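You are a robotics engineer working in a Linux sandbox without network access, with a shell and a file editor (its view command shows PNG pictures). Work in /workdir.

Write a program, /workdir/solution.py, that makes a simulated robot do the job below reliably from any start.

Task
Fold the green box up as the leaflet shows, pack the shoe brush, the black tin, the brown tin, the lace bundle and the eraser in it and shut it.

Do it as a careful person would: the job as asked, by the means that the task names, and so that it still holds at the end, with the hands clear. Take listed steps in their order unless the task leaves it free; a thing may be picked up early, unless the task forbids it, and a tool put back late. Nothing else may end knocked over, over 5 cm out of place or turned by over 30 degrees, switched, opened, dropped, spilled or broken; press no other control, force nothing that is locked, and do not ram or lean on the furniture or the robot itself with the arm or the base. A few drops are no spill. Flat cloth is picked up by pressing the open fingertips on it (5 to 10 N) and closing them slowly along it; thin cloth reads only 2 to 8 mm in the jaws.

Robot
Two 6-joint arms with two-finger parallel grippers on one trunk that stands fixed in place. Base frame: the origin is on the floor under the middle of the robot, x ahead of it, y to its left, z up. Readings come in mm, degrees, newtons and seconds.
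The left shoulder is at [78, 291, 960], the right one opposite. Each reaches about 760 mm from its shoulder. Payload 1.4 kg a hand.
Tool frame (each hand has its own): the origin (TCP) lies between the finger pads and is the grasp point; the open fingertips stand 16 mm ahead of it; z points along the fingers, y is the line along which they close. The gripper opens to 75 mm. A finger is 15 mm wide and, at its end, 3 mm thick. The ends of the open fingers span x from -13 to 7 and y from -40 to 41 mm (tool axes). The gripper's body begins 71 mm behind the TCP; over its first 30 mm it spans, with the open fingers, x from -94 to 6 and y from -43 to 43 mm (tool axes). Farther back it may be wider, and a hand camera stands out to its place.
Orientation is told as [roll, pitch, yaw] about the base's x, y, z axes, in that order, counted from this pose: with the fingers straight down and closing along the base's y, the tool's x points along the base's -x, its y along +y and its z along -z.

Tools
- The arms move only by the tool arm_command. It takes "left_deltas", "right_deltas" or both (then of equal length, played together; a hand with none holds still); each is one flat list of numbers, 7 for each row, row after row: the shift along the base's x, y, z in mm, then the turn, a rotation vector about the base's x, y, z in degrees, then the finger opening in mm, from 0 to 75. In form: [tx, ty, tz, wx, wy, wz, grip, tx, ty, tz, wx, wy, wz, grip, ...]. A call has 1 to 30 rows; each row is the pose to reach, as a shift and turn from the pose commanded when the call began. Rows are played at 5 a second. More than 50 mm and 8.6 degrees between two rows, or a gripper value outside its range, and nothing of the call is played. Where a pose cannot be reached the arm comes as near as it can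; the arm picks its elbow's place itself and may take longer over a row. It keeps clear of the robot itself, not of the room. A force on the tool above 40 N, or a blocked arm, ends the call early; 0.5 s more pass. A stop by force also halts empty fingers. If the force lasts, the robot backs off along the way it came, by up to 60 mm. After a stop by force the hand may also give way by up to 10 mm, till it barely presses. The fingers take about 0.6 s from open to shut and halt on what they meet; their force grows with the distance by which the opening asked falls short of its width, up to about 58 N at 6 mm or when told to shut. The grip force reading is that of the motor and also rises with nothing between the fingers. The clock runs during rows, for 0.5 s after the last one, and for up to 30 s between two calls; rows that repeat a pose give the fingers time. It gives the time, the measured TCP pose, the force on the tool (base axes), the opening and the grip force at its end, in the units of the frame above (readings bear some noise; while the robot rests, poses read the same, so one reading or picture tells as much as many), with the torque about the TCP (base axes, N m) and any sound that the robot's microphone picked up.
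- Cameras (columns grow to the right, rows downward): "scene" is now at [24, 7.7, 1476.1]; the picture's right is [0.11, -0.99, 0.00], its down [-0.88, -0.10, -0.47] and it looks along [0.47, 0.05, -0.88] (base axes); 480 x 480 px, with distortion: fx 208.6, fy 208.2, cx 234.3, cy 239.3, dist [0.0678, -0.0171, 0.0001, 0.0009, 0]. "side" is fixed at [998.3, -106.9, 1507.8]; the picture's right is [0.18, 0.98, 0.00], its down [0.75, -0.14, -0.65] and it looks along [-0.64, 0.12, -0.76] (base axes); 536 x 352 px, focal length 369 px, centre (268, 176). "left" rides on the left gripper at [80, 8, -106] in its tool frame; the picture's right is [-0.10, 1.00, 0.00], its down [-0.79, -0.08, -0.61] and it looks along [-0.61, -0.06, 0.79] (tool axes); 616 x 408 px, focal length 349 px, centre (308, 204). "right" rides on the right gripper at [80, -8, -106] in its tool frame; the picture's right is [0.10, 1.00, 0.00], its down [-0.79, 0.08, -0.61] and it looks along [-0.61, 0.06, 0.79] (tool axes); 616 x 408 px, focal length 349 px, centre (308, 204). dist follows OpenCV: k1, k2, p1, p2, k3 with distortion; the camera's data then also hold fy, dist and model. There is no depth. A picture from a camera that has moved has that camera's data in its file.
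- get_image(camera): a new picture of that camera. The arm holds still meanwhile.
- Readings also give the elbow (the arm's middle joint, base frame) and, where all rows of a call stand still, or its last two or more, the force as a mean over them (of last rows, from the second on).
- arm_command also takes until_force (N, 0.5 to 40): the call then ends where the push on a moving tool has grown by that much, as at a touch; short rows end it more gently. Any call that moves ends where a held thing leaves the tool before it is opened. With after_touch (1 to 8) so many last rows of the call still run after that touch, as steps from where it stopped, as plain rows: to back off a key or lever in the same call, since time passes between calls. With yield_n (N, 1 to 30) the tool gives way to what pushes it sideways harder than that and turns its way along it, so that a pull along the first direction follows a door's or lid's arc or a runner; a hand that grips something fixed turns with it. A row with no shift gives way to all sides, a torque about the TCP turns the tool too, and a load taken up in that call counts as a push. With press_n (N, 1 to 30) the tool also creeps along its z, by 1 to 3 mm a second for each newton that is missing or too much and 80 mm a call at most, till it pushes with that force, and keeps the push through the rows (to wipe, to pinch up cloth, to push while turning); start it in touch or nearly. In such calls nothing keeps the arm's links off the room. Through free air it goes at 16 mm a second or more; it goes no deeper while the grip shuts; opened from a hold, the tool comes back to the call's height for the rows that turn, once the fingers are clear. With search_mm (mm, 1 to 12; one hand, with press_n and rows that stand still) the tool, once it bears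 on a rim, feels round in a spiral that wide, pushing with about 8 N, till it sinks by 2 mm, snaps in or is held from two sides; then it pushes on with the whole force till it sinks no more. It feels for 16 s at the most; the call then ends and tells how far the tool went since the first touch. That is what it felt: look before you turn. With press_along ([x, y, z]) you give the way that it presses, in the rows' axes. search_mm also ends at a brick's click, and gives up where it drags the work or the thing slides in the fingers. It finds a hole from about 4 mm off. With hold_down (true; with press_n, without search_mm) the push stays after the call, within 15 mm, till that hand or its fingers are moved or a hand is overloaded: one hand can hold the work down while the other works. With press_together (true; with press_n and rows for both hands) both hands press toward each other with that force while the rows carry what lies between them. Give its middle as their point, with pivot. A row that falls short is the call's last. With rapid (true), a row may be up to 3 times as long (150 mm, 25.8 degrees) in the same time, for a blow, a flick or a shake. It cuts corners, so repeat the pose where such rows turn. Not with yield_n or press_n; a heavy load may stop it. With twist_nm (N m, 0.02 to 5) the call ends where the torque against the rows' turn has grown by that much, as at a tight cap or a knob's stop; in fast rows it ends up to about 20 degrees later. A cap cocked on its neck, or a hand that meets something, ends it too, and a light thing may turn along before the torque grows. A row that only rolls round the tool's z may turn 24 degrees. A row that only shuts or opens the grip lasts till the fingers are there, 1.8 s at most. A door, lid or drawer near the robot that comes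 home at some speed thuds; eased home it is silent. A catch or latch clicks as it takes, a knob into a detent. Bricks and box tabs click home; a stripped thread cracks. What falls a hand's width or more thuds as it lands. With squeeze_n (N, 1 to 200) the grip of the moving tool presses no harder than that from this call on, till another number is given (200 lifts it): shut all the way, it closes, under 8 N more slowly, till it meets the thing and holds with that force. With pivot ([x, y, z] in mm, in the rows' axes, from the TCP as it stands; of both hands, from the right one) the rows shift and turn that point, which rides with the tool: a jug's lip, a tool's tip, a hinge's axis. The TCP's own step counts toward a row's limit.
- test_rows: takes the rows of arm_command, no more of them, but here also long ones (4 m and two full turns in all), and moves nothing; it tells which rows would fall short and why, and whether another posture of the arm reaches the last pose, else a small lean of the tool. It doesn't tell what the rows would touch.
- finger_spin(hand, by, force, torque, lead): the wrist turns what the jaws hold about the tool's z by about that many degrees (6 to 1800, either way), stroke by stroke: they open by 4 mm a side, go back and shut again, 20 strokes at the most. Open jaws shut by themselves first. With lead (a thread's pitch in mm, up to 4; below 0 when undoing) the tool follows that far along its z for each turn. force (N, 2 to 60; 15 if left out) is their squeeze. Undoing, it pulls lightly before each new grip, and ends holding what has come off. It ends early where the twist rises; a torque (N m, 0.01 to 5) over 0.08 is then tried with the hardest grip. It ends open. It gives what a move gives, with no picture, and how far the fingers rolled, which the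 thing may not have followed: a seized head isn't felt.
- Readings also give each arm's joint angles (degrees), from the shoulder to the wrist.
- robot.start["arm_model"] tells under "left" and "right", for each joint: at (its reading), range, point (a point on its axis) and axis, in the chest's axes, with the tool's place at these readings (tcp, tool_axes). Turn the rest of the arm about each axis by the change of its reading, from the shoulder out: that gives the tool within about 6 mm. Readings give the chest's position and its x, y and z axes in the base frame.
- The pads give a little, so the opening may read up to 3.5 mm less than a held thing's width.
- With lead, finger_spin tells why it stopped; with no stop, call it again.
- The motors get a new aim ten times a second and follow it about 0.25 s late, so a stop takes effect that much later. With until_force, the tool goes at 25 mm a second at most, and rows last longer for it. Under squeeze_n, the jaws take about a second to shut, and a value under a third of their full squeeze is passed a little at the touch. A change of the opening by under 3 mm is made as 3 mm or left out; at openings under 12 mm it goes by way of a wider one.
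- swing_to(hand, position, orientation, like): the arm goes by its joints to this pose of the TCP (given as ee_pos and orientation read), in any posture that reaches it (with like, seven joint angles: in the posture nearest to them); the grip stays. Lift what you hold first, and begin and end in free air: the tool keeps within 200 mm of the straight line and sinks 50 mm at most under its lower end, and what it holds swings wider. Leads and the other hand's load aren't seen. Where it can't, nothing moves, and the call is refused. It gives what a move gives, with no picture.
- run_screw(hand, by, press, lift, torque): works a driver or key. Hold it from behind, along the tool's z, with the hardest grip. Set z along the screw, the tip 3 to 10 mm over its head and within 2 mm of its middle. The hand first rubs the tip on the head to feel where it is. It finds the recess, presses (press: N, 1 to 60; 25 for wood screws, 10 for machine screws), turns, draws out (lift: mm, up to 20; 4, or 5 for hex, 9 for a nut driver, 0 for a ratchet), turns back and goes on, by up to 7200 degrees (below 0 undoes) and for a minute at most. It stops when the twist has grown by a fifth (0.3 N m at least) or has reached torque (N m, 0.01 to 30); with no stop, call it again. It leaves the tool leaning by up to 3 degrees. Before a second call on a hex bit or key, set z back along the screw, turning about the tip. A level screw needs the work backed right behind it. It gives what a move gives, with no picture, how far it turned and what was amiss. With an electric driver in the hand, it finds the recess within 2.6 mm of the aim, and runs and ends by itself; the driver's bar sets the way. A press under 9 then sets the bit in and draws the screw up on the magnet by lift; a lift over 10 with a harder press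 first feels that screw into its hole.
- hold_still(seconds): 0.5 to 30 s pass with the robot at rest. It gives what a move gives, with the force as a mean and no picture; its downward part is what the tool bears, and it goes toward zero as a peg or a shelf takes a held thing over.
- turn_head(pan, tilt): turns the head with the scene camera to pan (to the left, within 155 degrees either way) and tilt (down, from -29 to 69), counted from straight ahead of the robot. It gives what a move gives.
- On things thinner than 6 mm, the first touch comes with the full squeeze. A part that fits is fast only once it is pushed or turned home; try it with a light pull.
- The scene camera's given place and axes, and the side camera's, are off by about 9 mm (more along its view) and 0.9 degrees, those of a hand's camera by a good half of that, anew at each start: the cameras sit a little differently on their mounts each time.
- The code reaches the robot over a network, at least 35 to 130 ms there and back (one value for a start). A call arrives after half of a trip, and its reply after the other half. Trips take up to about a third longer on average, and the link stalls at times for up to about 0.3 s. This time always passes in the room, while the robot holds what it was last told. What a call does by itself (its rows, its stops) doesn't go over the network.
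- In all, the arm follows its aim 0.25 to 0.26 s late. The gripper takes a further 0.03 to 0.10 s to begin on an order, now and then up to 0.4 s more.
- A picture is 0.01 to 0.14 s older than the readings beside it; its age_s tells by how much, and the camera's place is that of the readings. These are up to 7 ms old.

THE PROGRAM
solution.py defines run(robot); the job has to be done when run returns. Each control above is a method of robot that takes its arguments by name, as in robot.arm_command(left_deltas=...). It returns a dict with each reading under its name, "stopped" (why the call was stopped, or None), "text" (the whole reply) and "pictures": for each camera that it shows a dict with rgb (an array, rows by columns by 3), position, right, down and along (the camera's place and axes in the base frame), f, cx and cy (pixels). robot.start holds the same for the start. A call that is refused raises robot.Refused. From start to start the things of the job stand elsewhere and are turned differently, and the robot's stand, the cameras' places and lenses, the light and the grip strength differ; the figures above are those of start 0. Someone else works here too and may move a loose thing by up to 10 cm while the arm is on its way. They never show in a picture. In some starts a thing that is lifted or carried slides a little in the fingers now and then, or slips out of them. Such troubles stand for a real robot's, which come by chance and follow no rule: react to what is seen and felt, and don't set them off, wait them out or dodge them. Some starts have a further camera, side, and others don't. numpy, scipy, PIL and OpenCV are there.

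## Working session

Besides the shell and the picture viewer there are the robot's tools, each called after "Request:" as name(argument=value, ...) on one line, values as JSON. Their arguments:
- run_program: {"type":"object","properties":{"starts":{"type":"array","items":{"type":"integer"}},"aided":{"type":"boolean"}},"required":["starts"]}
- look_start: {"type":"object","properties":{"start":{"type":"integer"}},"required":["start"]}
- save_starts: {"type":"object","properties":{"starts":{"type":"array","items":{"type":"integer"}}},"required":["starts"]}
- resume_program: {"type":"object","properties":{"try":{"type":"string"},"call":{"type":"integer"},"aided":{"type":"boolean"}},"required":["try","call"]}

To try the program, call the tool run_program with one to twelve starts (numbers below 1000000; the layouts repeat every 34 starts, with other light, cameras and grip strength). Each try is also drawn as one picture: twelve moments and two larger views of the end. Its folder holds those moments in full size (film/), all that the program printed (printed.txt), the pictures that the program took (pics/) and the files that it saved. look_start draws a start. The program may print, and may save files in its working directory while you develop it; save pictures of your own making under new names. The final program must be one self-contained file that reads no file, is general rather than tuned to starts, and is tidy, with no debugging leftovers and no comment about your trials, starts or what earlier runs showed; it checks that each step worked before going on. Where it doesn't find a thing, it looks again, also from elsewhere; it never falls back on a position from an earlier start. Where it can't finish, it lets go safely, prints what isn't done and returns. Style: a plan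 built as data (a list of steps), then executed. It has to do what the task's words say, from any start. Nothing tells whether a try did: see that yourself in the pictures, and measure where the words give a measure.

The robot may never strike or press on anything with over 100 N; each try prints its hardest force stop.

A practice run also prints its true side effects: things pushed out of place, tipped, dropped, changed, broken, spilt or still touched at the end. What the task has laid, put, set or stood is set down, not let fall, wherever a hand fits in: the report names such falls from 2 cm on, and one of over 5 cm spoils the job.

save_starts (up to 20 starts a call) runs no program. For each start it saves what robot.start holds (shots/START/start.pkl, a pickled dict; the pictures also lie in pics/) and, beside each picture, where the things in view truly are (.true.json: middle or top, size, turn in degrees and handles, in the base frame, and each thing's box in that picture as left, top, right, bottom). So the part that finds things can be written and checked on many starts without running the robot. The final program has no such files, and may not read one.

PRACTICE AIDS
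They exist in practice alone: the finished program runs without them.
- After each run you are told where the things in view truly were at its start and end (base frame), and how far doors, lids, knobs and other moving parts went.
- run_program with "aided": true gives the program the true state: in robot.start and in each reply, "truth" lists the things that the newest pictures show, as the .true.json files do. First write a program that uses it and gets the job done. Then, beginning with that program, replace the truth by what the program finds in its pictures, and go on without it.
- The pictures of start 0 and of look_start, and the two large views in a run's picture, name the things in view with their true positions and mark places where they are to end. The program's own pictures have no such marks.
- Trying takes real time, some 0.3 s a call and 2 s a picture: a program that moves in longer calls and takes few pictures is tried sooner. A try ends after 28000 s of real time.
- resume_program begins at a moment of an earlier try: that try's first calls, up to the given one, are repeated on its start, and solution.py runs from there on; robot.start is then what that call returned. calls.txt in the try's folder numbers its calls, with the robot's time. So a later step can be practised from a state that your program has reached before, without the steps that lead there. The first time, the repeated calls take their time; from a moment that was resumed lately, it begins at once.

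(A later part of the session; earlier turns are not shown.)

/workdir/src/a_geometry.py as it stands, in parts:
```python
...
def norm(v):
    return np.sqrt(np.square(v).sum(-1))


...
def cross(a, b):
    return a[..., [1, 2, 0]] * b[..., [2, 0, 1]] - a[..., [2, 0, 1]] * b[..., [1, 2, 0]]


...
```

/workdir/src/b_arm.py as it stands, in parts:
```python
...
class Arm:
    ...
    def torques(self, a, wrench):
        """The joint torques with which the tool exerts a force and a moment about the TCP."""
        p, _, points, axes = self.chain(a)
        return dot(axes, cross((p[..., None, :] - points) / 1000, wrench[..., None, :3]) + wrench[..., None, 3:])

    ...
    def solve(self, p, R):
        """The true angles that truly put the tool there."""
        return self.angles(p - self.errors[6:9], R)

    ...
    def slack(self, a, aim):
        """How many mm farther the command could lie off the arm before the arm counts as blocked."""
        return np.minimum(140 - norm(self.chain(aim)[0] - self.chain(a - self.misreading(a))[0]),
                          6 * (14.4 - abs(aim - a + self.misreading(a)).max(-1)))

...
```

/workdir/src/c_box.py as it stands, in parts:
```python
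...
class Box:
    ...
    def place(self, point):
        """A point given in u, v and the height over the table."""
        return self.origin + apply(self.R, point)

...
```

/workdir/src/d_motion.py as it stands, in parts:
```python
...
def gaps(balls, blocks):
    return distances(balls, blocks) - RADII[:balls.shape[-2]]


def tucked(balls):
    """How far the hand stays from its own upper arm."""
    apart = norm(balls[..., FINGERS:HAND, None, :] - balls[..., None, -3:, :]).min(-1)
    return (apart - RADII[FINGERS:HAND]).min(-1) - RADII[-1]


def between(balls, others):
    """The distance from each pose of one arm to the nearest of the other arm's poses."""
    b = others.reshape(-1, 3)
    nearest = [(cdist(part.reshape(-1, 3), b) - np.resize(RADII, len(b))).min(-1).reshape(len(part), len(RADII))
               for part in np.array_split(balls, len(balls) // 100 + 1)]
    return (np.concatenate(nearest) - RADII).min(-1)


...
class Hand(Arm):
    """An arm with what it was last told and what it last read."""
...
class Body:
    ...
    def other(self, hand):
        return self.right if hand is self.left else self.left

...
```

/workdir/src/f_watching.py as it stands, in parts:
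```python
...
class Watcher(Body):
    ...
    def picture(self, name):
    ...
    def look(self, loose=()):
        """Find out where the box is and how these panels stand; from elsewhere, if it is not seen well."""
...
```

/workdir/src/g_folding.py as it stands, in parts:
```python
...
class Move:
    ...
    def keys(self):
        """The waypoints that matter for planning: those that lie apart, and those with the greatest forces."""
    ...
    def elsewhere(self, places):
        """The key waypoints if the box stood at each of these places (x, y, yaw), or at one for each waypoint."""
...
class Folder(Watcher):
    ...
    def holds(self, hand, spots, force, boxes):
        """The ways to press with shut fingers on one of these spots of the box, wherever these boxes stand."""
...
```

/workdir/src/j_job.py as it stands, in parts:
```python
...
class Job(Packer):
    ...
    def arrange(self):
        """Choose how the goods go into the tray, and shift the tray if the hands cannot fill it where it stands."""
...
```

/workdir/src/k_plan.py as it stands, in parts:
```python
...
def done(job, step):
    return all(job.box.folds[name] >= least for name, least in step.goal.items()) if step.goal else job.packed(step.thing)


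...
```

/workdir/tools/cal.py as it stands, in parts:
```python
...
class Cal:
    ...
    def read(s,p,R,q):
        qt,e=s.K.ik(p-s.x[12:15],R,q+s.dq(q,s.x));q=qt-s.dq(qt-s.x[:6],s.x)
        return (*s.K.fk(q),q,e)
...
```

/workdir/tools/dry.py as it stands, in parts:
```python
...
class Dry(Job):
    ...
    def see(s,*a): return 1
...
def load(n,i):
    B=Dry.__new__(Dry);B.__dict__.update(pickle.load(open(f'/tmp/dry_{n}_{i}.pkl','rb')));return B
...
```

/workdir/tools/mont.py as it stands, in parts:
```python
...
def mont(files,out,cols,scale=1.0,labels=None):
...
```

```bash
cd /workdir; cat src/i_packing.py src/j_job.py src/k_plan.py
```

```text
# ---------------------------------------------------------------- packing

DOWN = attitude(-Z, -X)
GRIP = np.array([-2, 0, 8.])   # the point of the tool that lies in the middle of a held thing
SQUEEZE = 20
# Where the goods go in the tray (u, v, yaw); they leave room for the fingers, the lid's wings and its tuck.
ARRANGEMENTS = [dict(zip(GOODS, np.array(slots) * [side, 1, 1])) for side in (1, -1) for slots in (
    [(-28, -36, 0), (-57, 33, 0), (6, 33, 0), (64, 35, 90), (60, -36, 0)],
    [(-28, -36, 0), (-57, 33, 0), (6, 33, 0), (64, -22, 90), (60, 52, 0)])]
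Grips = collections.namedtuple("Grips", "score width offset lean tilt R middle height")


def as_block(name, place, yaw):
    half = np.array(GOODS[name][:3]) / 2
    return place + half * Z, yawed(yaw), half * ([.9, .9, 1] if half[0] == half[1] else 1)


class Packer(Folder):
    """Puts the goods into the tray."""

    def grips(self, hand, name, place, yaw, spare, blocks):
        """The ways for a hand to hold one of the goods that lies at a place, with the fingers opened by so much more."""
        length, width, height, _ = GOODS[name]
        turns = range(0, 360, 15 if length == width else 90 if length < 60 else 180)
        offsets = [0] + [side * share * (length - 40) for side in (-1, 1) for share in (.25, .5) if length > 60]
        tilts = (0,) if length == width else (0, -7, 7, -14, 14)
        turn, offset, lean, tilt = np.array(list(itertools.product(turns, offsets, range(-14, 50, 7), tilts)), float).T
        R = yawed(yaw + turn) @ rot(tilt[:, None] * X) @ rot(-lean[:, None] * Y) @ DOWN
        held = np.where(turn % 180, length, width)
        opening = np.minimum(held + spare, 75)
        points = (fingers(0)[::4] + np.sign(fingers(9)[::4] * Y) * opening[:, None, None] / 2 - GRIP) @ R.swapaxes(1, 2)
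        over, middle = 2.5 - points[..., 2].min(1), place + offset[:, None] * yawed(yaw + turn)[..., 0]
        points += (middle + over[:, None] * Z)[:, None]
        p = middle + over[:, None] * Z - R @ GRIP
        a = hand.solve(np.array([p, p + 90 * Z, p + 15 * Z - 55 * R[..., 2]]), R)
        score = np.minimum(np.minimum(3 * hand.room(a).min(0), 30), 3 * (height - 6 - (opening + held) / 2 * sin(abs(tilt))))
        good = score > 0
        balls = hand.balls(a[:, good], opening[good])
        score[good] = np.min([score[good], gaps(balls, self.room).min((0, 2)) - 5, tucked(balls).min(0) - 15,
                              gaps(balls, blocks + [self.board, TABLETOP])[..., FINGERS:].min((0, 2)),
                              4 * distances(points[good], blocks).min(-1) - 4], 0)
        score -= abs(tilt) / 3 + abs(offset) / 8 + abs(lean - 10) / 12
        return Grips(*(part[score > 0] for part in (score, held, offset, lean, tilt, R, middle, over)))

    def around(self, box, goods, name):
        """The walls of the tray and the other goods, as obstacles."""
        return box.blocks(["base"]) + [as_block(other, *where) for other, where in goods.items() if other != name]

    def picks(self, name):
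        return {hand: self.grips(hand, name, *self.goods[name], 18, self.around(self.box, self.goods, name)) for hand in self.hands}

    def transfer(self, name, picks, box, slot, goods):
        """The best way to bring one of the goods to a slot: score, hand, width held, and the waypoints there and here."""
        best = 0, None
        for hand, here in picks.items():
            there = self.grips(hand, name, box.place((*slot[:2], CARD)), box.yaw + slot[2], 9, self.around(box, goods, name))
            if len(here.score) and len(there.score):
                width, offset, lean, tilt = (abs(a[:, None] - b) for a, b in zip(here[1:5], there[1:5]))
                scores = np.minimum(here.score[:, None], there.score) + (here.score[:, None] + there.score) / 20
                scores -= 99 * (width + offset) + (lean * GOODS[name][0] / 300) ** 2 / 2 + (tilt / 4) ** 2
                i, j = np.unravel_index(scores.argmax(), scores.shape)
                if scores[i, j] > best[0]:
                    best = scores[i, j], (hand, here.width[i], *((grips.middle[k] + here.height[i] * Z, grips.R[k])
                                                                 for grips, k in ((here, i), (there, j))))
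        return best

    def rate_arrangement(self, slots, picks, box):
        """The least room that the hands have while they pack the goods in this way."""
        goods, least = dict(self.goods), 99
        for name in picks:
            least = min(least, self.transfer(name, picks[name], box, slots[name], goods)[0])
            goods[name] = box.place((*slots[name][:2], CARD)), box.yaw + slots[name][2]
            if least <= 0:
                break
        return least

    def packed(self, name):
        """Whether one of the goods lies in the tray, clear of where the wings and the tuck come down."""
        if name not in self.goods:
            return False
        u, v, _ = ((outline(name, *self.goods[name]) - self.box.origin) @ self.box.R).T
        return abs(u).max() < 93 and v.min() > -68 and v.max() < 92

    def inspect(self, hand, name, size):
        """Note where a hand's camera shows the goods; one of them has to be near its last place."""
        picture = self.picture(hand.name)
        for other, (place, yaw) in list(self.goods.items()):
            if other != name and picture.at(picture.clear, picture.pixels(outline(other, place, yaw))).min() > .5:
                self.spot(picture, other, place, 20, .5)
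        place, _ = self.goods.pop(name)
        if not self.spot(picture, name, place, size, .25):
            raise Trouble(f"the {name} is not where it should be")

    def fetch(self, name, slot):
        """Bring a hand over one of the goods, look at it from there and choose how to move it."""
        for _ in range(3):
            plan = self.transfer(name, self.picks(name), self.box, slot, self.goods)[1]
            if not plan:
                raise Trouble(f"the hands find no room to pack the {name}")
            hand, width, (p, R), _ = plan
            over = way(p + 15 * Z - 55 * R[:, 2], R, 75, tip=GRIP)
            self.park(self.other(hand))
            self.travel(hand, hand.solve(*over[:2]), 75, self.around(self.box, self.goods, None))
            before = outline(name, *self.goods[name])
            self.inspect(hand, name, 125)
            if cdist(before, outline(name, *self.goods[name])).min(1).max() < 15:
                return self.transfer(name, {hand: self.picks(name)[hand]}, self.box, slot, self.goods)[1] or plan
        raise Trouble(f"the {name} does not lie still")

    def set_down(self, hand, p, R, width, blocks):
        """Bring a held thing over a place, set it down with a light push and let go of it."""
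        self.travel(hand, hand.solve(*way(p + 90 * Z, R, 0, tip=GRIP)[:2]), 0, blocks)
        self.move({hand: [way(p + 25 * Z, R, 0, tip=GRIP)]}, 16, rest=0)
        self.move({hand: [way(p + 2 * Z, R, 0, tip=GRIP), way(p, R, 0, -3 * Z, GRIP)]}, 7, rest=2)
        self.carrying = False
        self.grasp(hand, min(width + 9, 75))
        self.move({hand: [way(p + height * Z, R, hand.grip, tip=GRIP) for height in (3, 90)]}, 16)

    def pack(self, name):
        if name not in self.goods:
            self.find_goods([name])
        slot = self.arrangement[name]
        hand, width, (p, R), target = self.fetch(name, slot)
        opening = min(width + 18, 75)
        self.move({hand: [way(p + 25 * Z, R, opening, tip=GRIP), way(p, R, opening, tip=GRIP)]}, 9, rest=2)
        self.grasp(hand, 0, squeeze_n=SQUEEZE)
        blocks = [(middle, axes, half + 12) for middle, axes, half in self.around(self.box, self.goods, name)]
        del self.goods[name]
        if abs(hand.opening - width + 1.5) > 6:
            raise Trouble(f"the fingers did not get hold of the {name}")
        self.carrying = True
        try:
            self.move({hand: [way(p + 90 * Z, R, 0, tip=GRIP)]}, 16)
            self.set_down(hand, *target, width, blocks)
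        except Trouble:
            if self.carrying and hand.opening > width / 2:
                self.set_down(hand, p, R, width, blocks)
            raise
        self.goods[name] = self.box.place((*slot[:2], CARD)), self.box.yaw + slot[2]
        self.grasp(hand, 75)
        self.inspect(hand, name, 60)
# ---------------------------------------------------------------- the steps

# Where the free hand may press the box down (u, v, height).
FRONT_SPOTS = [(u, v, CARD) for u in (-60, -20, 20, 60) for v in (-40, 0, 40)]
TRAY_SPOTS = [(u, v, CARD) for u in (-45, 0, 45) for v in (-35, 10)]
RIM_SPOTS = [(u, v, 54.5) for u in (-101.5, 101.5) for v in (-60, -30, 20)]
SHUT_SPOTS = [spot for spot in RIM_SPOTS if spot[1] < 0] + [(u, -89, 56) for u in (-90, -60, 60, 90)]


class Job(Packer):
    """The steps of the leaflet. Each leaves in `box` what it expects; a look afterwards tells how it went."""

    def start(self, make, spots, press, need=12):
        """Begin the best of some moves, after shifting the box if the hands have too little room where it stands."""
        moves = make(self.box)
        score, *choice = self.choose(moves, self.box.where, spots, press)
        if score < need:
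            better, place = self.survey(moves, spots, press)
            if better > score + 3:
                self.shift(place)
                score, *choice = self.choose(make(self.box), self.box.where, spots, press)
        return self.begin(*choice, press)

    def shift(self, place):
        box = self.box
        if max(box.folds["left"], box.folds["right"]) > 70:
            change = place - box.where
            course = [(box.where + change * t, {}) for t in spread(0, 1, 1 / max(norm(change[:2]) / 25, abs(change[2]) / 6, 1))]
            self.carry(carry_moves(box, course))
        else:
            self.slide(*place)
        self.look()

    def pinch(self, hand, move, thickness):
        self.work(hand, move.parts["meet"], 12)
        self.grasp(hand, 0, squeeze_n=200)
        if abs(hand.opening - thickness + 1) > thickness / 2.2:
            raise Trouble("the fingers did not get hold of the card")

    def let_go(self, hand, move):
        self.carrying, self.box = False, move.boxes[-1]
        self.work(hand, move.parts["open"], rest=3)
        self.work(hand, move.parts["away"], 14)
        self.unhold()

    def carry(self, moves):
        hand, move = self.begin(*self.choose(moves, self.box.where)[1:])
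        self.pinch(hand, move, 10 if "front" in move.touches else CARD)
        self.carrying = True
        if len(move.parts["there"]) > 1:
            self.work(hand, move.parts["there"], 14)
            self.wait(8)
        self.work(hand, move.parts["back"], 14)
        self.let_go(hand, move)

    def lift(self, make, spots):
        hand, move = self.start(make, spots, 18, 14)
        count, shift = sum(part.startswith("lift") for part in move.parts), 0
        for stage in range(count):
            self.work(hand, move.parts[f"meet {stage}"], 8, shift)
            if stage == 0 and count == 3:
                shift = -hand.lag() * Z
            self.work(hand, move.parts[f"lift {stage}"], 5.5, shift)
            if stage < count - 1:
                self.wait(1.5)
                if norm(hand.lag()) > 24:
                    raise Trouble("the finger slipped off the card's edge")
            else:
                self.insist(hand, move.parts[f"lift {stage}"][-1], shift)
                self.wait(8)
            self.work(hand, move.parts[f"ease {stage}"], 9, shift)
        self.box = move.boxes[-1]
        self.work(hand, move.parts["away"], 14)
        self.unhold()

    def insist(self, hand, waypoint, shift):
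        """Push harder while the card holds the finger back."""
        p, R, grip, wrench = waypoint
        for _ in range(3):
            force = norm(wrench[:3])
            behind = dot(hand.lag(), wrench[:3]) / force
            if behind < 3 or force > 12:
                break
            wrench = wrench * (1 + min(.4 * behind, 3.5) / force)
            self.work(hand, [(p, R, grip, wrench)], 5, shift, rest=2)

    def fold(self, make, spots, need=12):
        hand, move = self.start(make, spots, 14, need)
        self.pinch(hand, move, CARD)
        self.work(hand, move.parts["fold"], 9)
        self.wait(8)
        self.work(hand, move.parts["ease"], 12)
        self.let_go(hand, move)

    def raise_side(self, name):
        inward = -PANELS[name][1][0]
        self.lift(lambda box: side_moves(box, name), [(inward * u, v, CARD) for u in (0, 40) for v in (-60, -20, 20, 60)])

    def fold_ear(self, name):
        rows = (0, 50, 118, 190) if "front" in name else (0, -50)
        self.fold(lambda box: ear_moves(box, name), [(u, v, CARD) for u in (-50, 0, 50) for v in rows])

    def raise_front(self, _):
        self.lift(front_moves, FRONT_SPOTS)

    def roll_over(self, hand, push):
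        """Push the front wall's flap over the ears, easing off each time that it catches on them."""
        self.work(hand, push[:13], 6)
        (p, R, grip, wrench), goal = push[11], 13
        for _ in range(20):
            self.work(hand, [push[goal]], 6)
            behind = -hand.lag()[2]
            if behind > 6.5:
                self.work(hand, [(p, R, grip, .3 * wrench)], 6)
            elif goal == len(push) - 1:
                return
            goal = min(goal + (behind < 11), len(push) - 1)
        raise Trouble("the flap does not get past the ears")

    def lock_front(self, _):
        self.clicks = 0
        hand, move = self.start(roll_moves, FRONT_SPOTS, 18)
        self.roll_over(hand, move.parts["push"])
        self.work(hand, move.parts["roll"], 6)
        self.work(hand, move.parts["pinch"], 6, rest=4)
        if not 6 < hand.opening < 13:
            raise Trouble("the fingers did not get hold of the front wall")
        self.box, other = move.boxes[-1], self.other(hand)
        self.unhold()
        busy = np.array([hand.balls(hand.solve(p, R), grip) for p, R, grip, _ in move.ways[-3:]])

        def room(ridge):
            score = self.rate(other, ridge, self.box.where[None])[0][0] * .6 ** self.tried[ridge.name]
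            return score if score < 0 else min(score, between(ridge.swept(other), busy).min() - 15)

        ridge = max(ridge_moves(self.box), key=room)
        if room(ridge) <= 0:
            raise Trouble("the free hand finds no room to press the front wall home")
        self.tried[ridge.name] += 1
        self.travel(other, other.solve(*ridge.ways[0][:2]), 0, self.box.blocks())
        for part in ("press", "harder"):
            if self.clicks < 2:
                self.grasp(hand, 0)
                self.work(other, ridge.parts[part], 5, rest=3)
                self.grasp(hand, 20)
        self.work(hand, move.parts["away"], 12)
        self.work(other, ridge.parts["away"], 10)

    def raise_back(self, _):
        """Tip the tray onto its back wall. The box slides meanwhile, so that neither tray nor lid meets anything."""
        box, random = self.box, self.random
        progress, folds = tipping(box)
        shapes, top = [box.folded(f) for f in folds], progress.searchsorted(1)

        def places(routes, steps):
            there, on = np.minimum(progress[steps], 1)[:, None], np.maximum(progress[steps] - 1, 0)[:, None]
            return box.where + (routes[:, :1] - box.where) * there + (routes[:, 1:] - routes[:, :1]) * on

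        def clear(routes):
            free = 25 - norm(np.diff(routes, axis=1, prepend=box.where + 0 * routes[:, :1]) * [1, 1, 2]).sum(1) / 100
            for k in range(len(shapes) - 1, 2, -1):
                good = free > 0
                free[good] = np.minimum(free[good], self.space([shapes[k]], places(routes[good], [k])[:, 0]))
            return free

        def rate(routes, hand, move):
            return self.rate(hand, move, places(routes, np.clip(move.kept - 3, 0, len(shapes) - 1)))[0]

        spots = box.where + random.uniform([-150, -330, -115], [220, 200, 30], (3000, 3))
        ends = [spots[self.space(these, spots) > 3] for these in ([shapes[top], shapes[-4]], shapes[-1:])]
        if not min(map(len, ends)):
            raise Trouble("there is no room to tip the tray")
        routes = np.stack([random.choice(end, 2000) for end in ends], 1)
        routes = routes[np.argsort(-clear(routes))[:120]]
        room, found = clear(routes), []
        moves = carry_moves(box, [(box.where, f) for f in folds], range(-45, 46, 15), (-60, -35, 0, 35, 60))
        rated = [(np.minimum(rate(routes, hand, move), room) * .6 ** self.tried[move.name], hand, move) for move in moves
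                 for hand in self.hands if hand.room(hand.solve(*move.ways[1][:2])) > 2 and move.keys]
        for scores, hand, move in sorted(rated, key=lambda r: -r[0].max())[:5]:
            route = routes[scores.argmax()]
            for size in (20, 14, 10, 6, 4):
                near = np.r_[[route], route + size * random.normal(size=(50, 2, 3)) * [1, 1, .4]]
                scores = np.minimum(rate(near, hand, move), clear(near))
                route = near[scores.argmax()]
            found.append((scores.max(), route, move))
        if not found or max(score for score, _, _ in found) <= 0:
            raise Trouble("the hands find no room to tip the tray")
        _, route, move = max(found, key=lambda f: f[0])
        self.carry([carrying(box, list(zip(places(route[None], slice(None))[0], folds)), *move.arguments[1:])])

    def raise_lid(self, _):
        hand, move = self.start(swing_moves, TRAY_SPOTS + RIM_SPOTS, 14)
        self.work(hand, move.parts["push"], 14)
        self.wait(8)
        self.box = move.boxes[-1]
        self.work(hand, move.parts["ease"] + move.parts["away"], 16)
        self.unhold()

    def fold_wing(self, name):
        self.fold(lambda box: wing_moves(box, name), TRAY_SPOTS, 7)

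    def fold_tuck(self, _):
        self.fold(tuck_moves, TRAY_SPOTS + RIM_SPOTS)

    def arrange(self):
        """Choose how the goods go into the tray, and shift the tray if the hands cannot fill it where it stands."""
        self.find_goods(list(GOODS))
        picks, box = {name: self.picks(name) for name in GOODS}, self.box

        def best(place):
            return max(((self.rate_arrangement(slots, picks, Box(*place, box.folds)), i) for i, slots in enumerate(ARRANGEMENTS)))

        score, i = best(box.where)
        self.arrangement = ARRANGEMENTS[i]
        return score

    def shut(self, _):
        hand, move = self.start(shut_moves, SHUT_SPOTS, 12)
        self.work(hand, move.parts["over"], 12, rest=2)
        self.box = move.boxes[move.held - 1]
        self.unhold()
        self.make_way(self.other(hand), move.swept(hand), move.keys[4])
        for part in ("hook", "enter", "down", "press"):
            self.work(hand, move.parts[part], 8, rest=2)
        self.wait(8)
        self.box = move.boxes[-1]
        self.work(hand, move.parts["away"], 10)

    def back_off(self):
        """Let go, and draw the hands back from what they touch; shut fingers that hold the box down leave last."""
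        self.carrying = False
        for hand in sorted(self.hands, key=lambda hand: -hand.opening):
            if self.hold and hand is self.hold[0]:
                self.hold = None
            p, R = hand.pose(hand.actual())
            grip = min(hand.opening + 18, 75) if hand.opening > .8 or hand.grip else 0
            for out in (unit(Z - 2 * R[:, 2]), -R[:, 2], Z) if self.clearance(hand, hand.actual(), grip, self.box.blocks()) < 15 else ():
                with contextlib.suppress(Trouble):
                    self.work(hand, [(p, R, grip, np.zeros(6))], rest=3)
                    self.work(hand, [(p + 55 * out, R, grip, np.zeros(6))], 12)
                    break
        self.hold = None
# ---------------------------------------------------------------- the plan

# A folding step is done when each panel of its goal stands at least at that angle.
Step = collections.namedtuple("Step", "words action thing goal loose", defaults=({}, ()))
LID = ["back", "lid", "tuck"]
PLAN = [
    *(Step(f"raise the {side} side", Job.raise_side, side, {side: 83}, [side]) for side in ("right", "left")),
    *(Step(f"fold the {ear} in", Job.fold_ear, ear, {ear: 78}, [ear]) for ear in ("right front ear", "left front ear", "right back ear")),
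    Step("raise the front wall", Job.raise_front, None, {"front": 35}, family("front")),
    Step("roll the front wall over its ears and lock it", Job.lock_front, None, {"front": 82, "inner": 75}, family("front")),
    Step("fold the left back ear in", Job.fold_ear, "left back ear", {"left back ear": 78}, ["left back ear"]),
    Step("raise the back wall", Job.raise_back, None, {"back": 22}, ["back"]),
    Step("raise the lid", Job.raise_lid, None, {"lid": 11}, LID),
    *(Step(f"fold the {wing} in", Job.fold_wing, wing, {wing: 89}, [wing] + LID) for wing in ("right wing", "left wing")),
    Step("fold the tuck in", Job.fold_tuck, None, {"tuck": 66}, LID),
    *(Step(f"pack the {name}", Job.pack, name) for name in GOODS),
    Step("shut the lid", Job.shut, None, {"back": 80, "lid": 85}, LID),
]
ATTEMPTS = 6


def done(job, step):
    return all(job.box.folds[name] >= least for name, least in step.goal.items()) if step.goal else job.packed(step.thing)


def carry_out(job, step):
    """Try a step till a look shows that it is done."""
    for _ in range(ATTEMPTS):
        if done(job, step):
            return
        try:
            step.action(job, step.thing)
        except Trouble as trouble:
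            print(f"{step.words}: {trouble}")
            job.back_off()
        job.look(step.loose)
    if not done(job, step):
        raise Trouble(f"could not {step.words}")
```

```bash
cd /workdir; cat tools/dv.py tools/dry.py tools/fake.py tools/rep.py tools/mont.py solution.py
```

```text
"""development shell: loads src/*"""
import sys,os,glob,pickle,time
sys.path.insert(0,'/workdir/tools')
for _f in sorted(glob.glob('/workdir/src/*.py')): exec(compile(open(_f).read(),_f,'exec'),globals())
np.set_printoptions(precision=1,suppress=True,linewidth=200)
TN={'left side':'left','right side':'right','front wall':'front','wall top':'top','inner wall':'inner','back wall':'back','left lid wing':'left wing','right lid wing':'right wing','lid flap':'tuck','tuck flap':'tuck','tuck':'tuck'}
def things(r): t=r.get('truth',[]);return {x['name']:x for x in (t['things'] if isinstance(t,dict) else t)}
def short(n): return n if ' ' not in n else ''.join(w[0] for w in n.split())
"""dry run against an ideal robot: python3 tools/dry.py START..."""
from dv import *
from fake import Fake
class Dry(Job):
    def __init__(s,n):
        r=Fake(n);super().__init__(r);T=s.T=things(r.start);g=T['green box'];s.box=Box(*g['centre'][:2],g['yaw']);s.out=[]
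        s.note_furniture(s.picture('scene'));s.find_board();s.stand_back()
    def find_goods(s,names):
        for n in names: t=s.T[n];s.goods[n]=np.r_[t['centre'][:2],749.],t['yaw']+90*(n=='eraser')
    def see(s,*a): return 1
    def inspect(s,*a): pass
    def grasp(s,h,g,**o): super().grasp(h,g,**o);h.opening=g or s.width
    def pinch(s,h,m,t): s.width=t-1;super().pinch(h,m,t)
    def fetch(s,n,slot): r=super().fetch(n,slot);s.width=r[1];s.out.append(f'{r[0].name[0]}{s.transfer(n,s.picks(n),s.box,slot,s.goods)[0]:.0f}');return r
    def work(s,h,w,*a,**k):
        super().work(h,w,*a,**k)
        if k.get('rest')==4: h.opening=8.5
    def choose(s,*a): s.last=r=super().choose(*a);return r
    def begin(s,h,m,*a):
        s.out.append(f'{h.name[0] if h else "-"}{s.last[0]:.0f}');return super().begin(h,m,*a)
    def shift(s,p): s.out.append('>%d,%d,%d'%tuple(p-s.box.where));super().shift(p)
def go(n,B=None,steps=None,save=None):
    B=B or Dry(n);t00=time.process_time()
    for i,st in enumerate(PLAN):
        if steps and i not in steps: continue
        if save: pickle.dump({k:v for k,v in B.__dict__.items() if k not in('last',)},open(f'/tmp/dry_{n}_{i}.pkl','wb'))
        B.out=[];t=time.process_time()
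        try:
            if st.thing=='shoe brush': B.out.append(f'A{B.arrange():.0f}')
            for k in range(3):
                if not done(B,st): st.action(B,st.thing);B.look(st.loose)
        except Trouble as e:
            print(f'{i}:',*B.out,'FAIL',e,B.box.where.round(),end=' ');break
        print(f'{i}:',*B.out,f'({time.process_time()-t:.0f})' if time.process_time()-t>9 else '',end='| ',flush=True)
    print('cpu',round(time.process_time()-t00),'rows',B.robot.rows//2);return B
def load(n,i):
    B=Dry.__new__(Dry);B.__dict__.update(pickle.load(open(f'/tmp/dry_{n}_{i}.pkl','rb')));return B
if __name__=='__main__':
    for n in sys.argv[1:]: print(n,end=') ');go(int(n),save=True)
"""dry run of solution.py against an ideal robot: python3 tools/fake.py START"""
import sys,pickle,json,glob,os,time,numpy as np
from scipy.spatial.transform import Rotation as Rot
class Fake:
    class Refused(Exception): pass
    def __init__(s,n):
        s.start=pickle.load(open(f'/workdir/shots/{n}/start.pkl','rb'));T={}
        for f in glob.glob(f'/workdir/shots/{n}/pics/*.true.json'):
            t=json.load(open(f));t=t['things'] if isinstance(t,dict) else t;T.update({x['name']:x for x in t})
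        s.start['truth']=list(T.values());s.st=dict(s.start,text='',stopped=None);s.rows=0
    def arm_command(s,**k):
        s.st=dict(s.st)
        for h in('left','right'):
            if h+'_deltas' in k:
                d=np.array(k[h+'_deltas']).reshape(-1,7);assert len(d)<=30;s.rows+=len(d)
                assert np.linalg.norm(np.diff(np.r_[[[0,0,0]],d[:,:3]],axis=0),axis=1).max()<50
                s.st[h+'_ee_pos']=list(s.st[h+'_ee_pos']+d[-1,:3]);s.st[h+'_grip_width']=d[-1,6]
                s.st[h+'_orientation']=list((Rot.from_rotvec(d[-1,3:6],degrees=True)*Rot.from_euler('xyz',s.st[h+'_orientation'],degrees=True)).as_euler('xyz',degrees=True))
        s.st['time_s']=-1.;return s.st
    def get_image(s,camera): return dict(pictures={camera:s.start['pictures'][camera]},truth=s.start['truth'])
    def hold_still(s,seconds): return s.st
    def turn_head(s,**k): return s.st
if __name__=='__main__':
    os.makedirs('/tmp/f',exist_ok=True);os.chdir('/tmp/f');g={'__name__':'sol'};exec(open('/workdir/solution.py').read(),g);g['Dev'].save=lambda s:0
    r=Fake(int(sys.argv[1]));t=time.time();g['run'](r);print('rows',r.rows,'cpu',time.time()-t)
"""offline replay of recorded pictures"""
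from dv import *
from mont import mont
from PIL import Image
import time
class Rep:
    def __init__(s,run):
        s.r=pickle.load(open(glob.glob(f'/workdir/runs/{run}*/rec.pkl')[0],'rb'));s.start=s.r['start'];s.log=s.r['log'];s.B=Watcher(s)
    def get_image(s,camera): return dict(pictures={camera:s.log[s.i][1]})
    def pic(s,i,errors=None):
        s.i=i;B=s.B;B.hands=B.left,B.right=copy.deepcopy(s.log[i][3])
        if errors is not None:
            for h,e in zip(B.hands,errors): h.errors=e
        return B.picture(s.log[i][0])
    def box(s,i):
        T=s.log[i][2];g=T['green box'];return Box(*g['centre'][:2],g['yaw'],{TN.get(n[10:],n[10:]):x['now'] for n,x in T.items() if n.startswith('green box ') and 'now' in x})
def draw(P,box,reach=4):
    im=np.uint8(255*(P.rgb/255)**.8*(.6+.4*P.clear[...,None])).copy();_,_,px,nn=P.visible(box);off=P.edges(box,reach)[0]
    for p,o in zip(px,off): cv2.circle(im,tuple(np.int32(p*8+.5)),9,(255,0,0) if abs(o)<2 else (255,255,0) if abs(o)<99 else (0,200,255),-1,shift=3)
    return Image.fromarray(im)
import sys
from PIL import Image, ImageDraw
def mont(files,out,cols,scale=1.0,labels=None):
    ims=[Image.open(f).convert('RGB') if isinstance(f,str) else f for f in files]
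    ims=[i.resize((int(i.width*scale),int(i.height*scale)),Image.LANCZOS) for i in ims]
    w=max(i.width for i in ims);h=max(i.height for i in ims)
    rows=(len(ims)+cols-1)//cols
    M=Image.new('RGB',(w*cols,h*rows))
    for k,i in enumerate(ims):
        M.paste(i,((k%cols)*w,(k//cols)*h))
        l=labels[k] if labels else (files[k][-40:] if isinstance(files[k],str) else str(k))
        ImageDraw.Draw(M).text(((k%cols)*w+3,(k//cols)*h+3),l,fill=(255,255,0))
    M.save(out)
if __name__=='__main__':
    mont(sys.argv[4:],sys.argv[1],int(sys.argv[2]),float(sys.argv[3]))
import sys,time;sys.path.insert(0,'/workdir/tools')
from dv import *
np.set_printoptions(precision=1,suppress=True,linewidth=200)
class Rec:
    def __init__(s,r): s.r=r;s.start=r.start;s.log=[];s.T={}
    def __getattr__(s,k): return getattr(s.r,k)
    def arm_command(s,**k):
        t=time.time();x=s.r.arm_command(**k);s.ta+=time.time()-t;s.na+=len(k['left_deltas'])//7;return x
    ta=ti=na=0
    def get_image(s,camera):
        t=time.time();x=s.r.get_image(camera=camera);s.ti+=time.time()-t;t=x['truth'];t=t['things'] if isinstance(t,dict) else t;s.T.update({y['name']:y for y in t})
        s.log.append((camera,x['pictures'][camera],dict(s.T),copy.deepcopy(s.B.hands)));return x
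def run(robot):
    r=Rec(robot);B=r.B=Watcher(r);t=time.process_time()
    try:
        B.get_ready();g=r.T['green box'];print('box',B.box.where-[*g['centre'][:2],g['yaw']],time.process_time()-t,len(r.log),np.array([r.ti,r.ta,r.na]))
        c=np.array(r.T['shoe brush']['centre'])
        for d in (260,330,400):
            a=B.views(B.right,[c],(d,),40);ax=B.right.camera(a,B.right.errors)[1]
            if len(a): B.travel(B.right,a[ax[:,2,2].argmin()],75,[]);B.picture('right')
        B.stand_back()
    finally:
        pickle.dump(dict(log=r.log,start=robot.start,state={k:v for k,v in B.__dict__.items() if k!='robot'}),open('rec.pkl','wb'))
```

```bash
cd /workdir; python3 - <<'E'
s=open('tools/dry.py').read()
s=s.replace("class Dry(Job):","_act=Hand.actual\nHand.actual=lambda h: getattr(h,'target',None) if hasattr(h,'target') else _act(h)\nclass Dry(Job):")
s=s.replace("    def see(s,*a): return 1\n","    def see(s,*a): return 1\n    def picture(s,n):\n        r=super().picture(n)\n        return r\n")
open('tools/dry.py','w').write(s)
E
export OMP_NUM_THREADS=1 OPENBLAS_NUM_THREADS=1; time python3 tools/dry.py 12 0 2>&1 | tail -20
```

```text
12) 0: l29 | 1: >33,15,21 l30 r19 (10)| 2: l19 >-37,-8,-24 r30 l27 FAIL no clear way for the right hand [335.  88.  36.] cpu 15 rows 702
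0) 0: l29 | 1: >28,-88,27 l30 r18 | 2: l19 l12 | 3: r30 | 4: >-35,13,-45 l30 l25 | 5: r27 | 6: r28 FAIL the free hand finds no room to press the front wall home [327. 154.  20.] cpu 18 rows 1492
real	0m34.794s
user	0m30.328s
sys	0m4.444s
```

```bash
cd /workdir; cat tools/why.py tools/plot.py; export OMP_NUM_THREADS=1 OPENBLAS_NUM_THREADS=1; (python3 tools/dry.py $(seq 0 2 33) > /tmp/d0.txt 2>&1 &) ; timeout 550 python3 tools/dry.py $(seq 1 2 33) > /tmp/d1.txt 2>&1; cat /tmp/d0.txt /tmp/d1.txt
```

```text
from dv import *
def explain(B,moves,place,spots=None,press=0,n=4,hands=None):
    pl=np.array([place],float);rows=[]
    for m in moves:
        for h in hands or B.hands:
            p,R,g,w=m.elsewhere(pl);a=h.solve(p,R)[0];w=w[0]
            if h.room(a).min()<-130: continue
            aim=h.aim(a,h.torques(a,w));bl=h.balls(a,g);ba=h.balls(aim,g)
            c=dict(room=3*h.room(a).min(),raim=3*h.room(aim).min(),slack=3*h.slack(a,aim).min()+8,beam=gaps(bl,[BEAM]).min()-5,baim=gaps(ba,[BEAM]).min()+5,furn=gaps(bl,B.furniture[1:]).min()-5,fit=m.fit)
            rows.append((min(c.values())-m.cost,h,m,c,bl,ba,p[0],w,a))
    for sc,h,m,c,bl,ba,p,w,a in sorted(rows,key=lambda r:-r[0])[:n]:
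        J=np.minimum(a-h.low,h.high-a).min(0).argmin()+1
        print(h.name[0],m.note,round(sc),' '.join(f'{k}={v:.0f}' for k,v in c.items() if v<30),f'J{J}',end=' ')
        if spots is not None and sc>-10:
            f=w[:,:3]*[1,1,0];bx=[Box(*place,b.folds) for b in m.keys[4]]
            room,balls,spot,turn=B.holds(B.other(h),spots,-press*Z-.7*f[norm(f).argmax()],bx[::2])
            if not len(room): print('no holds');continue
            tw=75-100*abs(np.cross((p-bx[0].place(spot)[:,None])/1000,f)[...,2]+w[:,5]).max(1)
            d=[between(balls[:,k],t)-10 for k,t in enumerate((bl,ba,ba))];al=np.min([room,tw,*d],0);i=al.argmax()
            print('holds',len(room),spot[i][:2],'room',round(room[i]),'twist',round(tw[i]),'apart',[round(x[i]) for x in d],end='')
        print()
from ops import *
from fake import Fake
from mont import mont
from PIL import Image
Dev.save=lambda s:0
def topview(n,boxes,k=4.,pts=()):
    B=D(Fake(n),n);im=np.full((260,300,3),255,np.uint8);P=lambda p:np.c_[(700-p[:,1])/k,(900-p[:,0])/k].astype(np.int32)
    for m,A,h in B.furniture+[COLUMN]:
        c=m+(np.array(list(itertools.product((-1,1),repeat=3)))*h)@A.T;cv2.fillConvexPoly(im,cv2.convexHull(P(c)),(200,200,200))
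    nn,e=B.table_edge;t=np.array([-nn[1],nn[0]]);cv2.polylines(im,[P(np.array([nn*e-900*t,nn*e+900*t]))],False,(0,0,255))
    for b,col in zip([B.box]+boxes,[(150,220,150),(255,0,0),(0,0,0),(200,0,200)]*5):
        for name,p in PANELS.items(): cv2.polylines(im,[P(b.on(name,p[3]))],True,col)
    for p in [(60,300),(60,-300),*pts]: cv2.circle(im,tuple(P(np.array([p]))[0].tolist()),3,(0,0,0),-1)
    return Image.fromarray(im)
TRAY={n:90 for n in PANELS if n not in('base','back','lid','tuck','left wing','right wing')}
0) 0: l29 | 1: >28,-88,27 l30 r18 | 2: l19 l12 | 3: r30 | 4: >-35,13,-45 l30 l25 | 5: r27 | 6: r28 FAIL the free hand finds no room to press the front wall home [327. 154.  20.] cpu 18 rows 1492
2) 0: l29 | 1: >51,-15,2 l30 r22 | 2: l19 >18,21,-19 l30 l27 | 3: r29 | 4: l24 l21 | 5: >-32,-8,-13 l30 r21 | 6: r29 FAIL the free hand finds no room to press the front wall home [337. 161.  36.] cpu 22 rows 1627
4) 0: l29 | 1: >39,6,28 l30 r20 (10)| 2: l19 >-11,18,-21 l30 l27 | 3: r29 | 4: l22 | 5: >-49,-79,-23 l30 r28 | 6: r29 FAIL the free hand finds no room to press the front wall home [336.  96.  29.] cpu 21 rows 1554
6) 0: l20 | 1: -0 FAIL the hands find no room to work [277. 279.  46.] cpu 5 rows 226
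8) 0: >23,16,29 l24 | 1: >5,-9,13 l30 r4 | 2: l16 l14 >48,35,-26 l30 l14 FAIL no clear way for the right hand [335. 283.  54.] cpu 18 rows 928
10) 0: >-54,-38,-11 l8 | 1: -0 FAIL the hands find no room to work [263.  85.  23.] cpu 11 rows 311
12) 0: l29 | 1: >33,15,21 l30 r19 (9)| 2: l19 >-37,-8,-24 r30 l27 FAIL no clear way for the right hand [335.  88.  36.] cpu 14 rows 702
14) 0: >-65,13,24 l29 | 1: >119,58,42 l30 r26 (15)| 2: >-34,-9,32 r30 l30 | 3: >4,-6,-39 r30 r30 | 4: l19 l20 | 5: >-51,31,-28 r30 r29 | 6: r27 FAIL the free hand finds no room to press the front wall home [423.  31.  40.] cpu 31 rows 1665
16) 0: l24 | 1: >-40,-10,3 l30 r14 | 2: l19 l15 | 3: r28 | 4: >16,-8,-51 l30 l25 | 5: r24 | 6: r26 FAIL the free hand finds no room to press the front wall home [351. 186.  20.] cpu 17 rows 1501
18) 0: l29 | 1: >54,43,26 l30 r19 | 2: l19 l13 | 3: r28 | 4: >32,29,-10 l30 l25 | 5: >-33,-55,-16 l30 r22 | 6: r27 | 7: >99,-62,26 l30 r17 | 8: -0 FAIL the hands find no room to work [437.  91.  70.] cpu 33 rows 1906
20) 0: l29 | 1: >23,0,29 l30 r19 | 2: l14 l13 FAIL no clear way for the right hand [327. 165.  73.] cpu 10 rows 634
22) 0: l29 | 1: >-54,-53,37 l30 r19 | 2: l19 >38,20,-35 l30 l27 FAIL no clear way for the right hand [343. 190.  37.] cpu 11 rows 691
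24) 0: l29 | 1: -0 FAIL the hands find no room to work [308. 225.  40.] cpu 5 rows 226
26) 0: l23 | 1: r14 | 2: l19 >29,-2,-19 l30 l27 | 3: r30 | 4: l24 l21 | 5: -1 FAIL the hands find no room to work [354. 153.  47.] cpu 10 rows 1145
28) 0: l29 | 1: >-42,15,40 l30 r14 | 2: l19 >58,4,-27 l30 l24 | 3: r30 | 4: l20 | 5: >-34,17,34 l30 l20 | 6: l28 FAIL the free hand finds no room to press the front wall home [314. 236.  86.] cpu 21 rows 1638
30) 0: l26 | 1: >-14,21,20 l30 r11 (9)| 2: l19 FAIL no clear way for the right hand [300. 150.  67.] cpu 10 rows 508
32) 0: >-19,-39,-25 l29 | 1: >-54,-53,37 l30 r17 | 1) 0: l29 | 1: >14,-31,6 l30 r17 | 2: l19 l16 | 3: r30 | 4: >-38,-7,-43 l30 l25 | 5: r24 | 6: r29 FAIL the free hand finds no room to press the front wall home [322. 148.  22.] cpu 17 rows 1426
3) 0: l29 | 1: >-5,-25,-9 l30 r19 | 2: l19 >18,29,-13 l30 l27 | 3: r28 FAIL no clear way for the left hand [354. 213.  57.] cpu 15 rows 826
5) 0: l29 | 1: >-5,23,29 l30 r19 | 2: l18 >48,39,-7 l30 FAIL the right hand cannot make way [287. 185.  76.] cpu 14 rows 585
7) 0: l26 | 1: >10,38,33 l30 r14 (9)| 2: >42,-9,-5 l30 l19 FAIL no clear way for the right hand [331. 176.  68.] cpu 13 rows 602
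9) 0: l17 | 1: >23,13,-79 l30 l18 | 2: >23,-33,26 l30 r25 >17,4,-26 l30 r30 (11)| 3: >59,-34,14 l30 r5 >-69,-66,2 l26 r21 (10)| 4: l25 | 5: r22 | 6: r20 FAIL the free hand finds no room to press the front wall home [340.  86. -38.] cpu 31 rows 1832
11) 0: l28 | 1: r0 | 2: l19 >31,-9,-39 l30 l25 FAIL no clear way for the right hand [340. 202.  38.] cpu 12 rows 643
13) 0: l29 | 1: >41,14,3 l30 r19 | 2: l19 >-2,0,-29 l30 l27 FAIL no clear way for the right hand [338. 166.  41.] cpu 13 rows 703
15) 0: >13,-55,50 l28 | 1: r10 | 2: l19 l13 >42,23,-20 l30 l17 | 3: >-28,-21,22 l30 l13 FAIL no clear way for the right hand [312. 247.  83.] cpu 20 rows 1066
17) 0: l27 | 1: >53,-13,33 l30 r11 (10)| 2: >-40,-32,-26 r30 r30 | 3: r30 | 4: l24 l20 | 5: r16 | 6: r29 FAIL the free hand finds no room to press the front wall home [326.  61.  30.] cpu 19 rows 1445
19) 0: l29 | 1: >-32,-64,24 l30 r15 | 2: l19 FAIL no clear way for the right hand [341. 149.  66.] cpu 9 rows 505
21) 0: l29 | 1: >51,-10,31 l30 r17 | 2: l19 >18,21,-19 l30 l27 | 3: l18 FAIL no clear way for the right hand [386. 202.  56.] cpu 13 rows 879
23) 0: l24 | 1: >-66,-54,0 l30 r21 | 2: l18 >66,18,-37 l30 FAIL the right hand cannot make way [287. 195.  79.] cpu 11 rows 576
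25) 0: l29 | 1: >-3,43,15 l30 r19 (9)| 2: l19 >2,-53,-30 l30 l27 | 3: r30 | 4: l24 l19 | 5: r22 | 6: r29 FAIL the free hand finds no room to press the front wall home [343.  89.  37.] cpu 18 rows 1623
27) 0: >-66,-54,0 l29 | 1: >-5,-7,18 l30 r14 | 2: l16 >88,88,6 l30 l24 | 3: l14 FAIL no clear way for the right hand [374. 306.  88.] cpu 15 rows 927
29) 0: >-27,28,27 l23 | 1: -0 FAIL the hands find no room to work [243. 256.  64.] cpu 12 rows 319
31) 0: l20 | 1: >-56,-18,22 l30 r19 | 2: l19 >32,29,-15 l30 l27 | 3: r23 r26 | 4: l24 | 5: >-83,-100,-59 l30 r25 | 6: r29 FAIL the free hand finds no room to press the front wall home [291. 101.  -3.] cpu 22 rows 1701
33) 0: l29 | 1: >52,22,18 l30 r19 | 2: >-9,1,-2 l30 l19 l12 | 3: r30 | 4: >21,1,-13 r30 l23 | 5: >-15,47,5 r30 l6 FAIL no clear way for the right hand [337. 213.  59.] cpu 22 rows 1229
```

```bash
cd /workdir; cat > tools/why.py <<'E'
from dry import *
from mont import mont
from PIL import Image
def explain(B,moves,place,spots=None,press=0,n=4,hands=None):
    pl=np.array([place],float);rows=[]
    for m in moves:
        for h in hands or B.hands:
            p,R,g,w=m.elsewhere(pl);a=h.solve(p,R)[0];w=w[0]
            if h.room(a).min()<-130 or np.isnan(a).any(): continue
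            aim=h.aim(a,h.torques(a,w));bl=h.balls(a,g);ba=h.balls(aim,g)
            c=dict(room=3*h.room(a).min(),raim=3*h.room(aim).min(),slack=3*h.slack(a,aim).min()+8,baim=gaps(ba,[BEAM]).min()+5,beam=gaps(bl,[BEAM]).min()-5,furn=gaps(bl,B.furniture[1:]).min()-5,tuck=tucked(bl).min()-15,fit=m.fit)
            rows.append((min(c.values())-m.cost,h,m,c,bl,ba,p[0],w,a))
    for sc,h,m,c,bl,ba,p,w,a in sorted(rows,key=lambda r:-r[0])[:n]:
        J=np.minimum(a-h.low,h.high-a).min(0).argmin()+1
        print(h.name[0],m.name,round(sc),' '.join(f'{k}={v:.0f}' for k,v in c.items() if v<30),f'J{J}',end=' ')
        if spots is not None and sc>-10:
            k=sum(m.kept<m.held);f=w[:k,:3]*[1,1,0];bx=[Box(*place,b.folds) for b in m.keys[4]][:k]
            room,balls,spot,turn=B.holds(B.other(h),spots,-press*Z-.7*f[norm(f).argmax()],bx[::-2])
            if not len(room): print('no holds');continue
            tw=75-100*abs(np.cross((p[:k]-bx[0].place(spot)[:,None])/1000,f)[...,2]+w[:k,5]).max(1)
            d=[between(balls[:,j],t[:k])-10 for j,t in enumerate((bl,ba,ba))];al=np.min([room,tw,*d],0);i=al.argmax()
            print('holds',len(room),spot[i][:2],'room',round(room[i]),'twist',round(tw[i]),'apart',[round(x[i]) for x in d],end='')
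        print()
def topview(B,boxes=(),k=2.,balls=(),side=False):
    im=np.full((int(800/k),int(1200/k),3),255,np.uint8)
    P=(lambda p:np.c_[(650-p[:,1])/k,(1400-p[:,2])/k].astype(np.int32)) if side else (lambda p:np.c_[(650-p[:,1])/k,(780-p[:,0])/k].astype(np.int32))
    for m,A,h in B.furniture+[COLUMN]:
        c=m+(np.array(list(itertools.product((-1,1),repeat=3)))*h)@A.T;cv2.polylines(im,[cv2.convexHull(P(c))],True,(150,150,150))
    c,ax=B.table;cv2.polylines(im,[P(c+np.c_[TABLE_OUTLINE,np.zeros(6)]@ax.T)],False,(0,0,255))
    for b,col in zip([B.box]+list(boxes),[(0,160,0),(255,0,0),(0,0,0),(200,0,200)]*5):
        for name,p in PANELS.items(): cv2.polylines(im,[P(b.on(name,p[3]))],True,col)
    for bs,col in zip([h.balls(h.target,h.grip) for h in B.hands]+list(balls),[(255,120,0),(0,150,255),(255,0,255),(120,120,0)]*5):
        for b,r in zip(P(bs),RADII): cv2.circle(im,tuple(b.tolist()),int(r/k),col)
    return Image.fromarray(im)
def show(B,**k): mont([topview(B,**k),topview(B,side=True,**k)],'/workdir/v/a.png',2,1,['',''])
def fail(n,i):
    import traceback
    B=load(n,i);st=PLAN[i];B.out=[]
    try:
        if st.thing=='shoe brush': B.arrange()
        for k in range(3):
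            if not done(B,st): st.action(B,st.thing);B.look(st.loose)
    except Trouble as e:
        tb=e.__traceback__;fr=[]
        while tb: fr.append(tb.tb_frame);tb=tb.tb_next
        print(B.out,e,'<'.join(f'{f.f_code.co_name}:{f.f_lineno}' for f in fr[:0:-1]));return B,[f.f_locals for f in fr[::-1]]
    print(B.out);return B,None
E
cd tools; cat > /tmp/t.py <<'E'
from why import *
for n,i in ((12,2),(19,2),(3,3),(20,2),(30,2),(21,3),(5,2),(33,5)):
    B,L=fail(n,i);l=L[0]
    if 'ends' in l: print('   ',l['start'].round(),l['goal'].round(),l['ends'],len(l['routes']),l['hand'].room(l['goal']))
B,L=fail(12,2);l=L[0];show(B,balls=[l['hand'].balls(l['goal'],l['grip'])])
E
PYTHONPATH=. python3 /tmp/t.py
```

```text
Traceback (most recent call last):
  File "/tmp/t.py", line 1, in <module>
    from why import *
  File "/workdir/tools/why.py", line 1, in <module>
    from dry import *
  File "/workdir/tools/dry.py", line 2, in <module>
    from dv import *
  File "/workdir/tools/dv.py", line 4, in <module>
    for _f in sorted(glob.glob('/workdir/src/*.py')): exec(compile(open(_f).read(),_f,'exec'),globals())
                                                      ~~~~^^^^^^^^^^^^^^^^^^^^^^^^^^^^^^^^^^^^^^^^^^^^^^
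  File "/workdir/src/a_geometry.py", line 8, in <module>
    import cv2
ModuleNotFoundError: No module named 'cv2'
```

```bash
cd /workdir; cat > /workdir/py <<'E'
#!/bin/bash
export OMP_NUM_THREADS=1 OPENBLAS_NUM_THREADS=1 PYTHONPATH=$PYTHONPATH:/workdir/tools PYTHONDONTWRITEBYTECODE=1
exec python3 "$@"
E
chmod +x py; ./py /tmp/t.py
```

```text
['l19', '>-37,-8,-24', 'r30', 'l27'] no clear way for the right hand travel:198<begin:243<begin:25<start:22<fold:88<fold_ear:101
    [ 21. -65.  71.  91.  39. -11.] [ 66. -37.  63.  52. -25. -27.] [33.  11.4] 55 48.08601925840176
['l19'] no clear way for the right hand travel:198<begin:243<begin:25<start:22<fold:88<fold_ear:101
    [ 42. -92.  95.  67.  21. -15.] [ 64. -40.  66.  37.  -2.   3.] [89.7 19. ] 131 50.67792529736501
['r28'] no clear way for the left hand travel:198<begin:243<begin:25<start:22<fold:88<fold_ear:101
    [ -3. -95.  88.  97.   1. -64.] [  1. -64. 118.  71.  19. -95.] [90.8 19.6] 19 22.62226718605099
['l14', 'l13'] no clear way for the right hand travel:198<begin:243<begin:25<start:22<fold:88<fold_ear:101
    [ 41. -84.  88.  67.  21. -45.] [ 68. -50.  83.  28.  -4. -23.] [85.2 14.3] 134 68.36636115973054
['l19'] no clear way for the right hand travel:198<begin:243<begin:25<start:22<fold:88<fold_ear:101
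    [ 36. -67.  65.  89.  28. -54.] [ 70. -31.  47.  60.  -3. -20.] [85.7 12.8] 58 31.529881246178682
['l18'] no clear way for the right hand travel:198<begin:243<begin:25<start:22<fold:88<fold_ear:101
    [ 41. -88.  69.  90.  21. -15.] [ 68. -18.  28.  63. -37.   2.] [76.5  9.8] 26 12.803823332425523
['l18', '>48,39,-7', 'l30'] the right hand cannot make way make_way:218<begin:240<begin:25<carry:47<shift:29<shift:26<start:20<fold:88<fold_ear:101
['>-15,47,5', 'r30', 'l6'] no clear way for the right hand travel:198<begin:243<begin:25<start:22<lift:57<raise_front:104
    [ 48. -84.  77.  75.  18. -38.] [ 71. -26.  47.  54. -37. -24.] [ 90.8 -11. ] 109 31.585227364727906
['l19', '>-37,-8,-24', 'r30', 'l27'] no clear way for the right hand travel:198<begin:243<begin:25<start:22<fold:88<fold_ear:101
```

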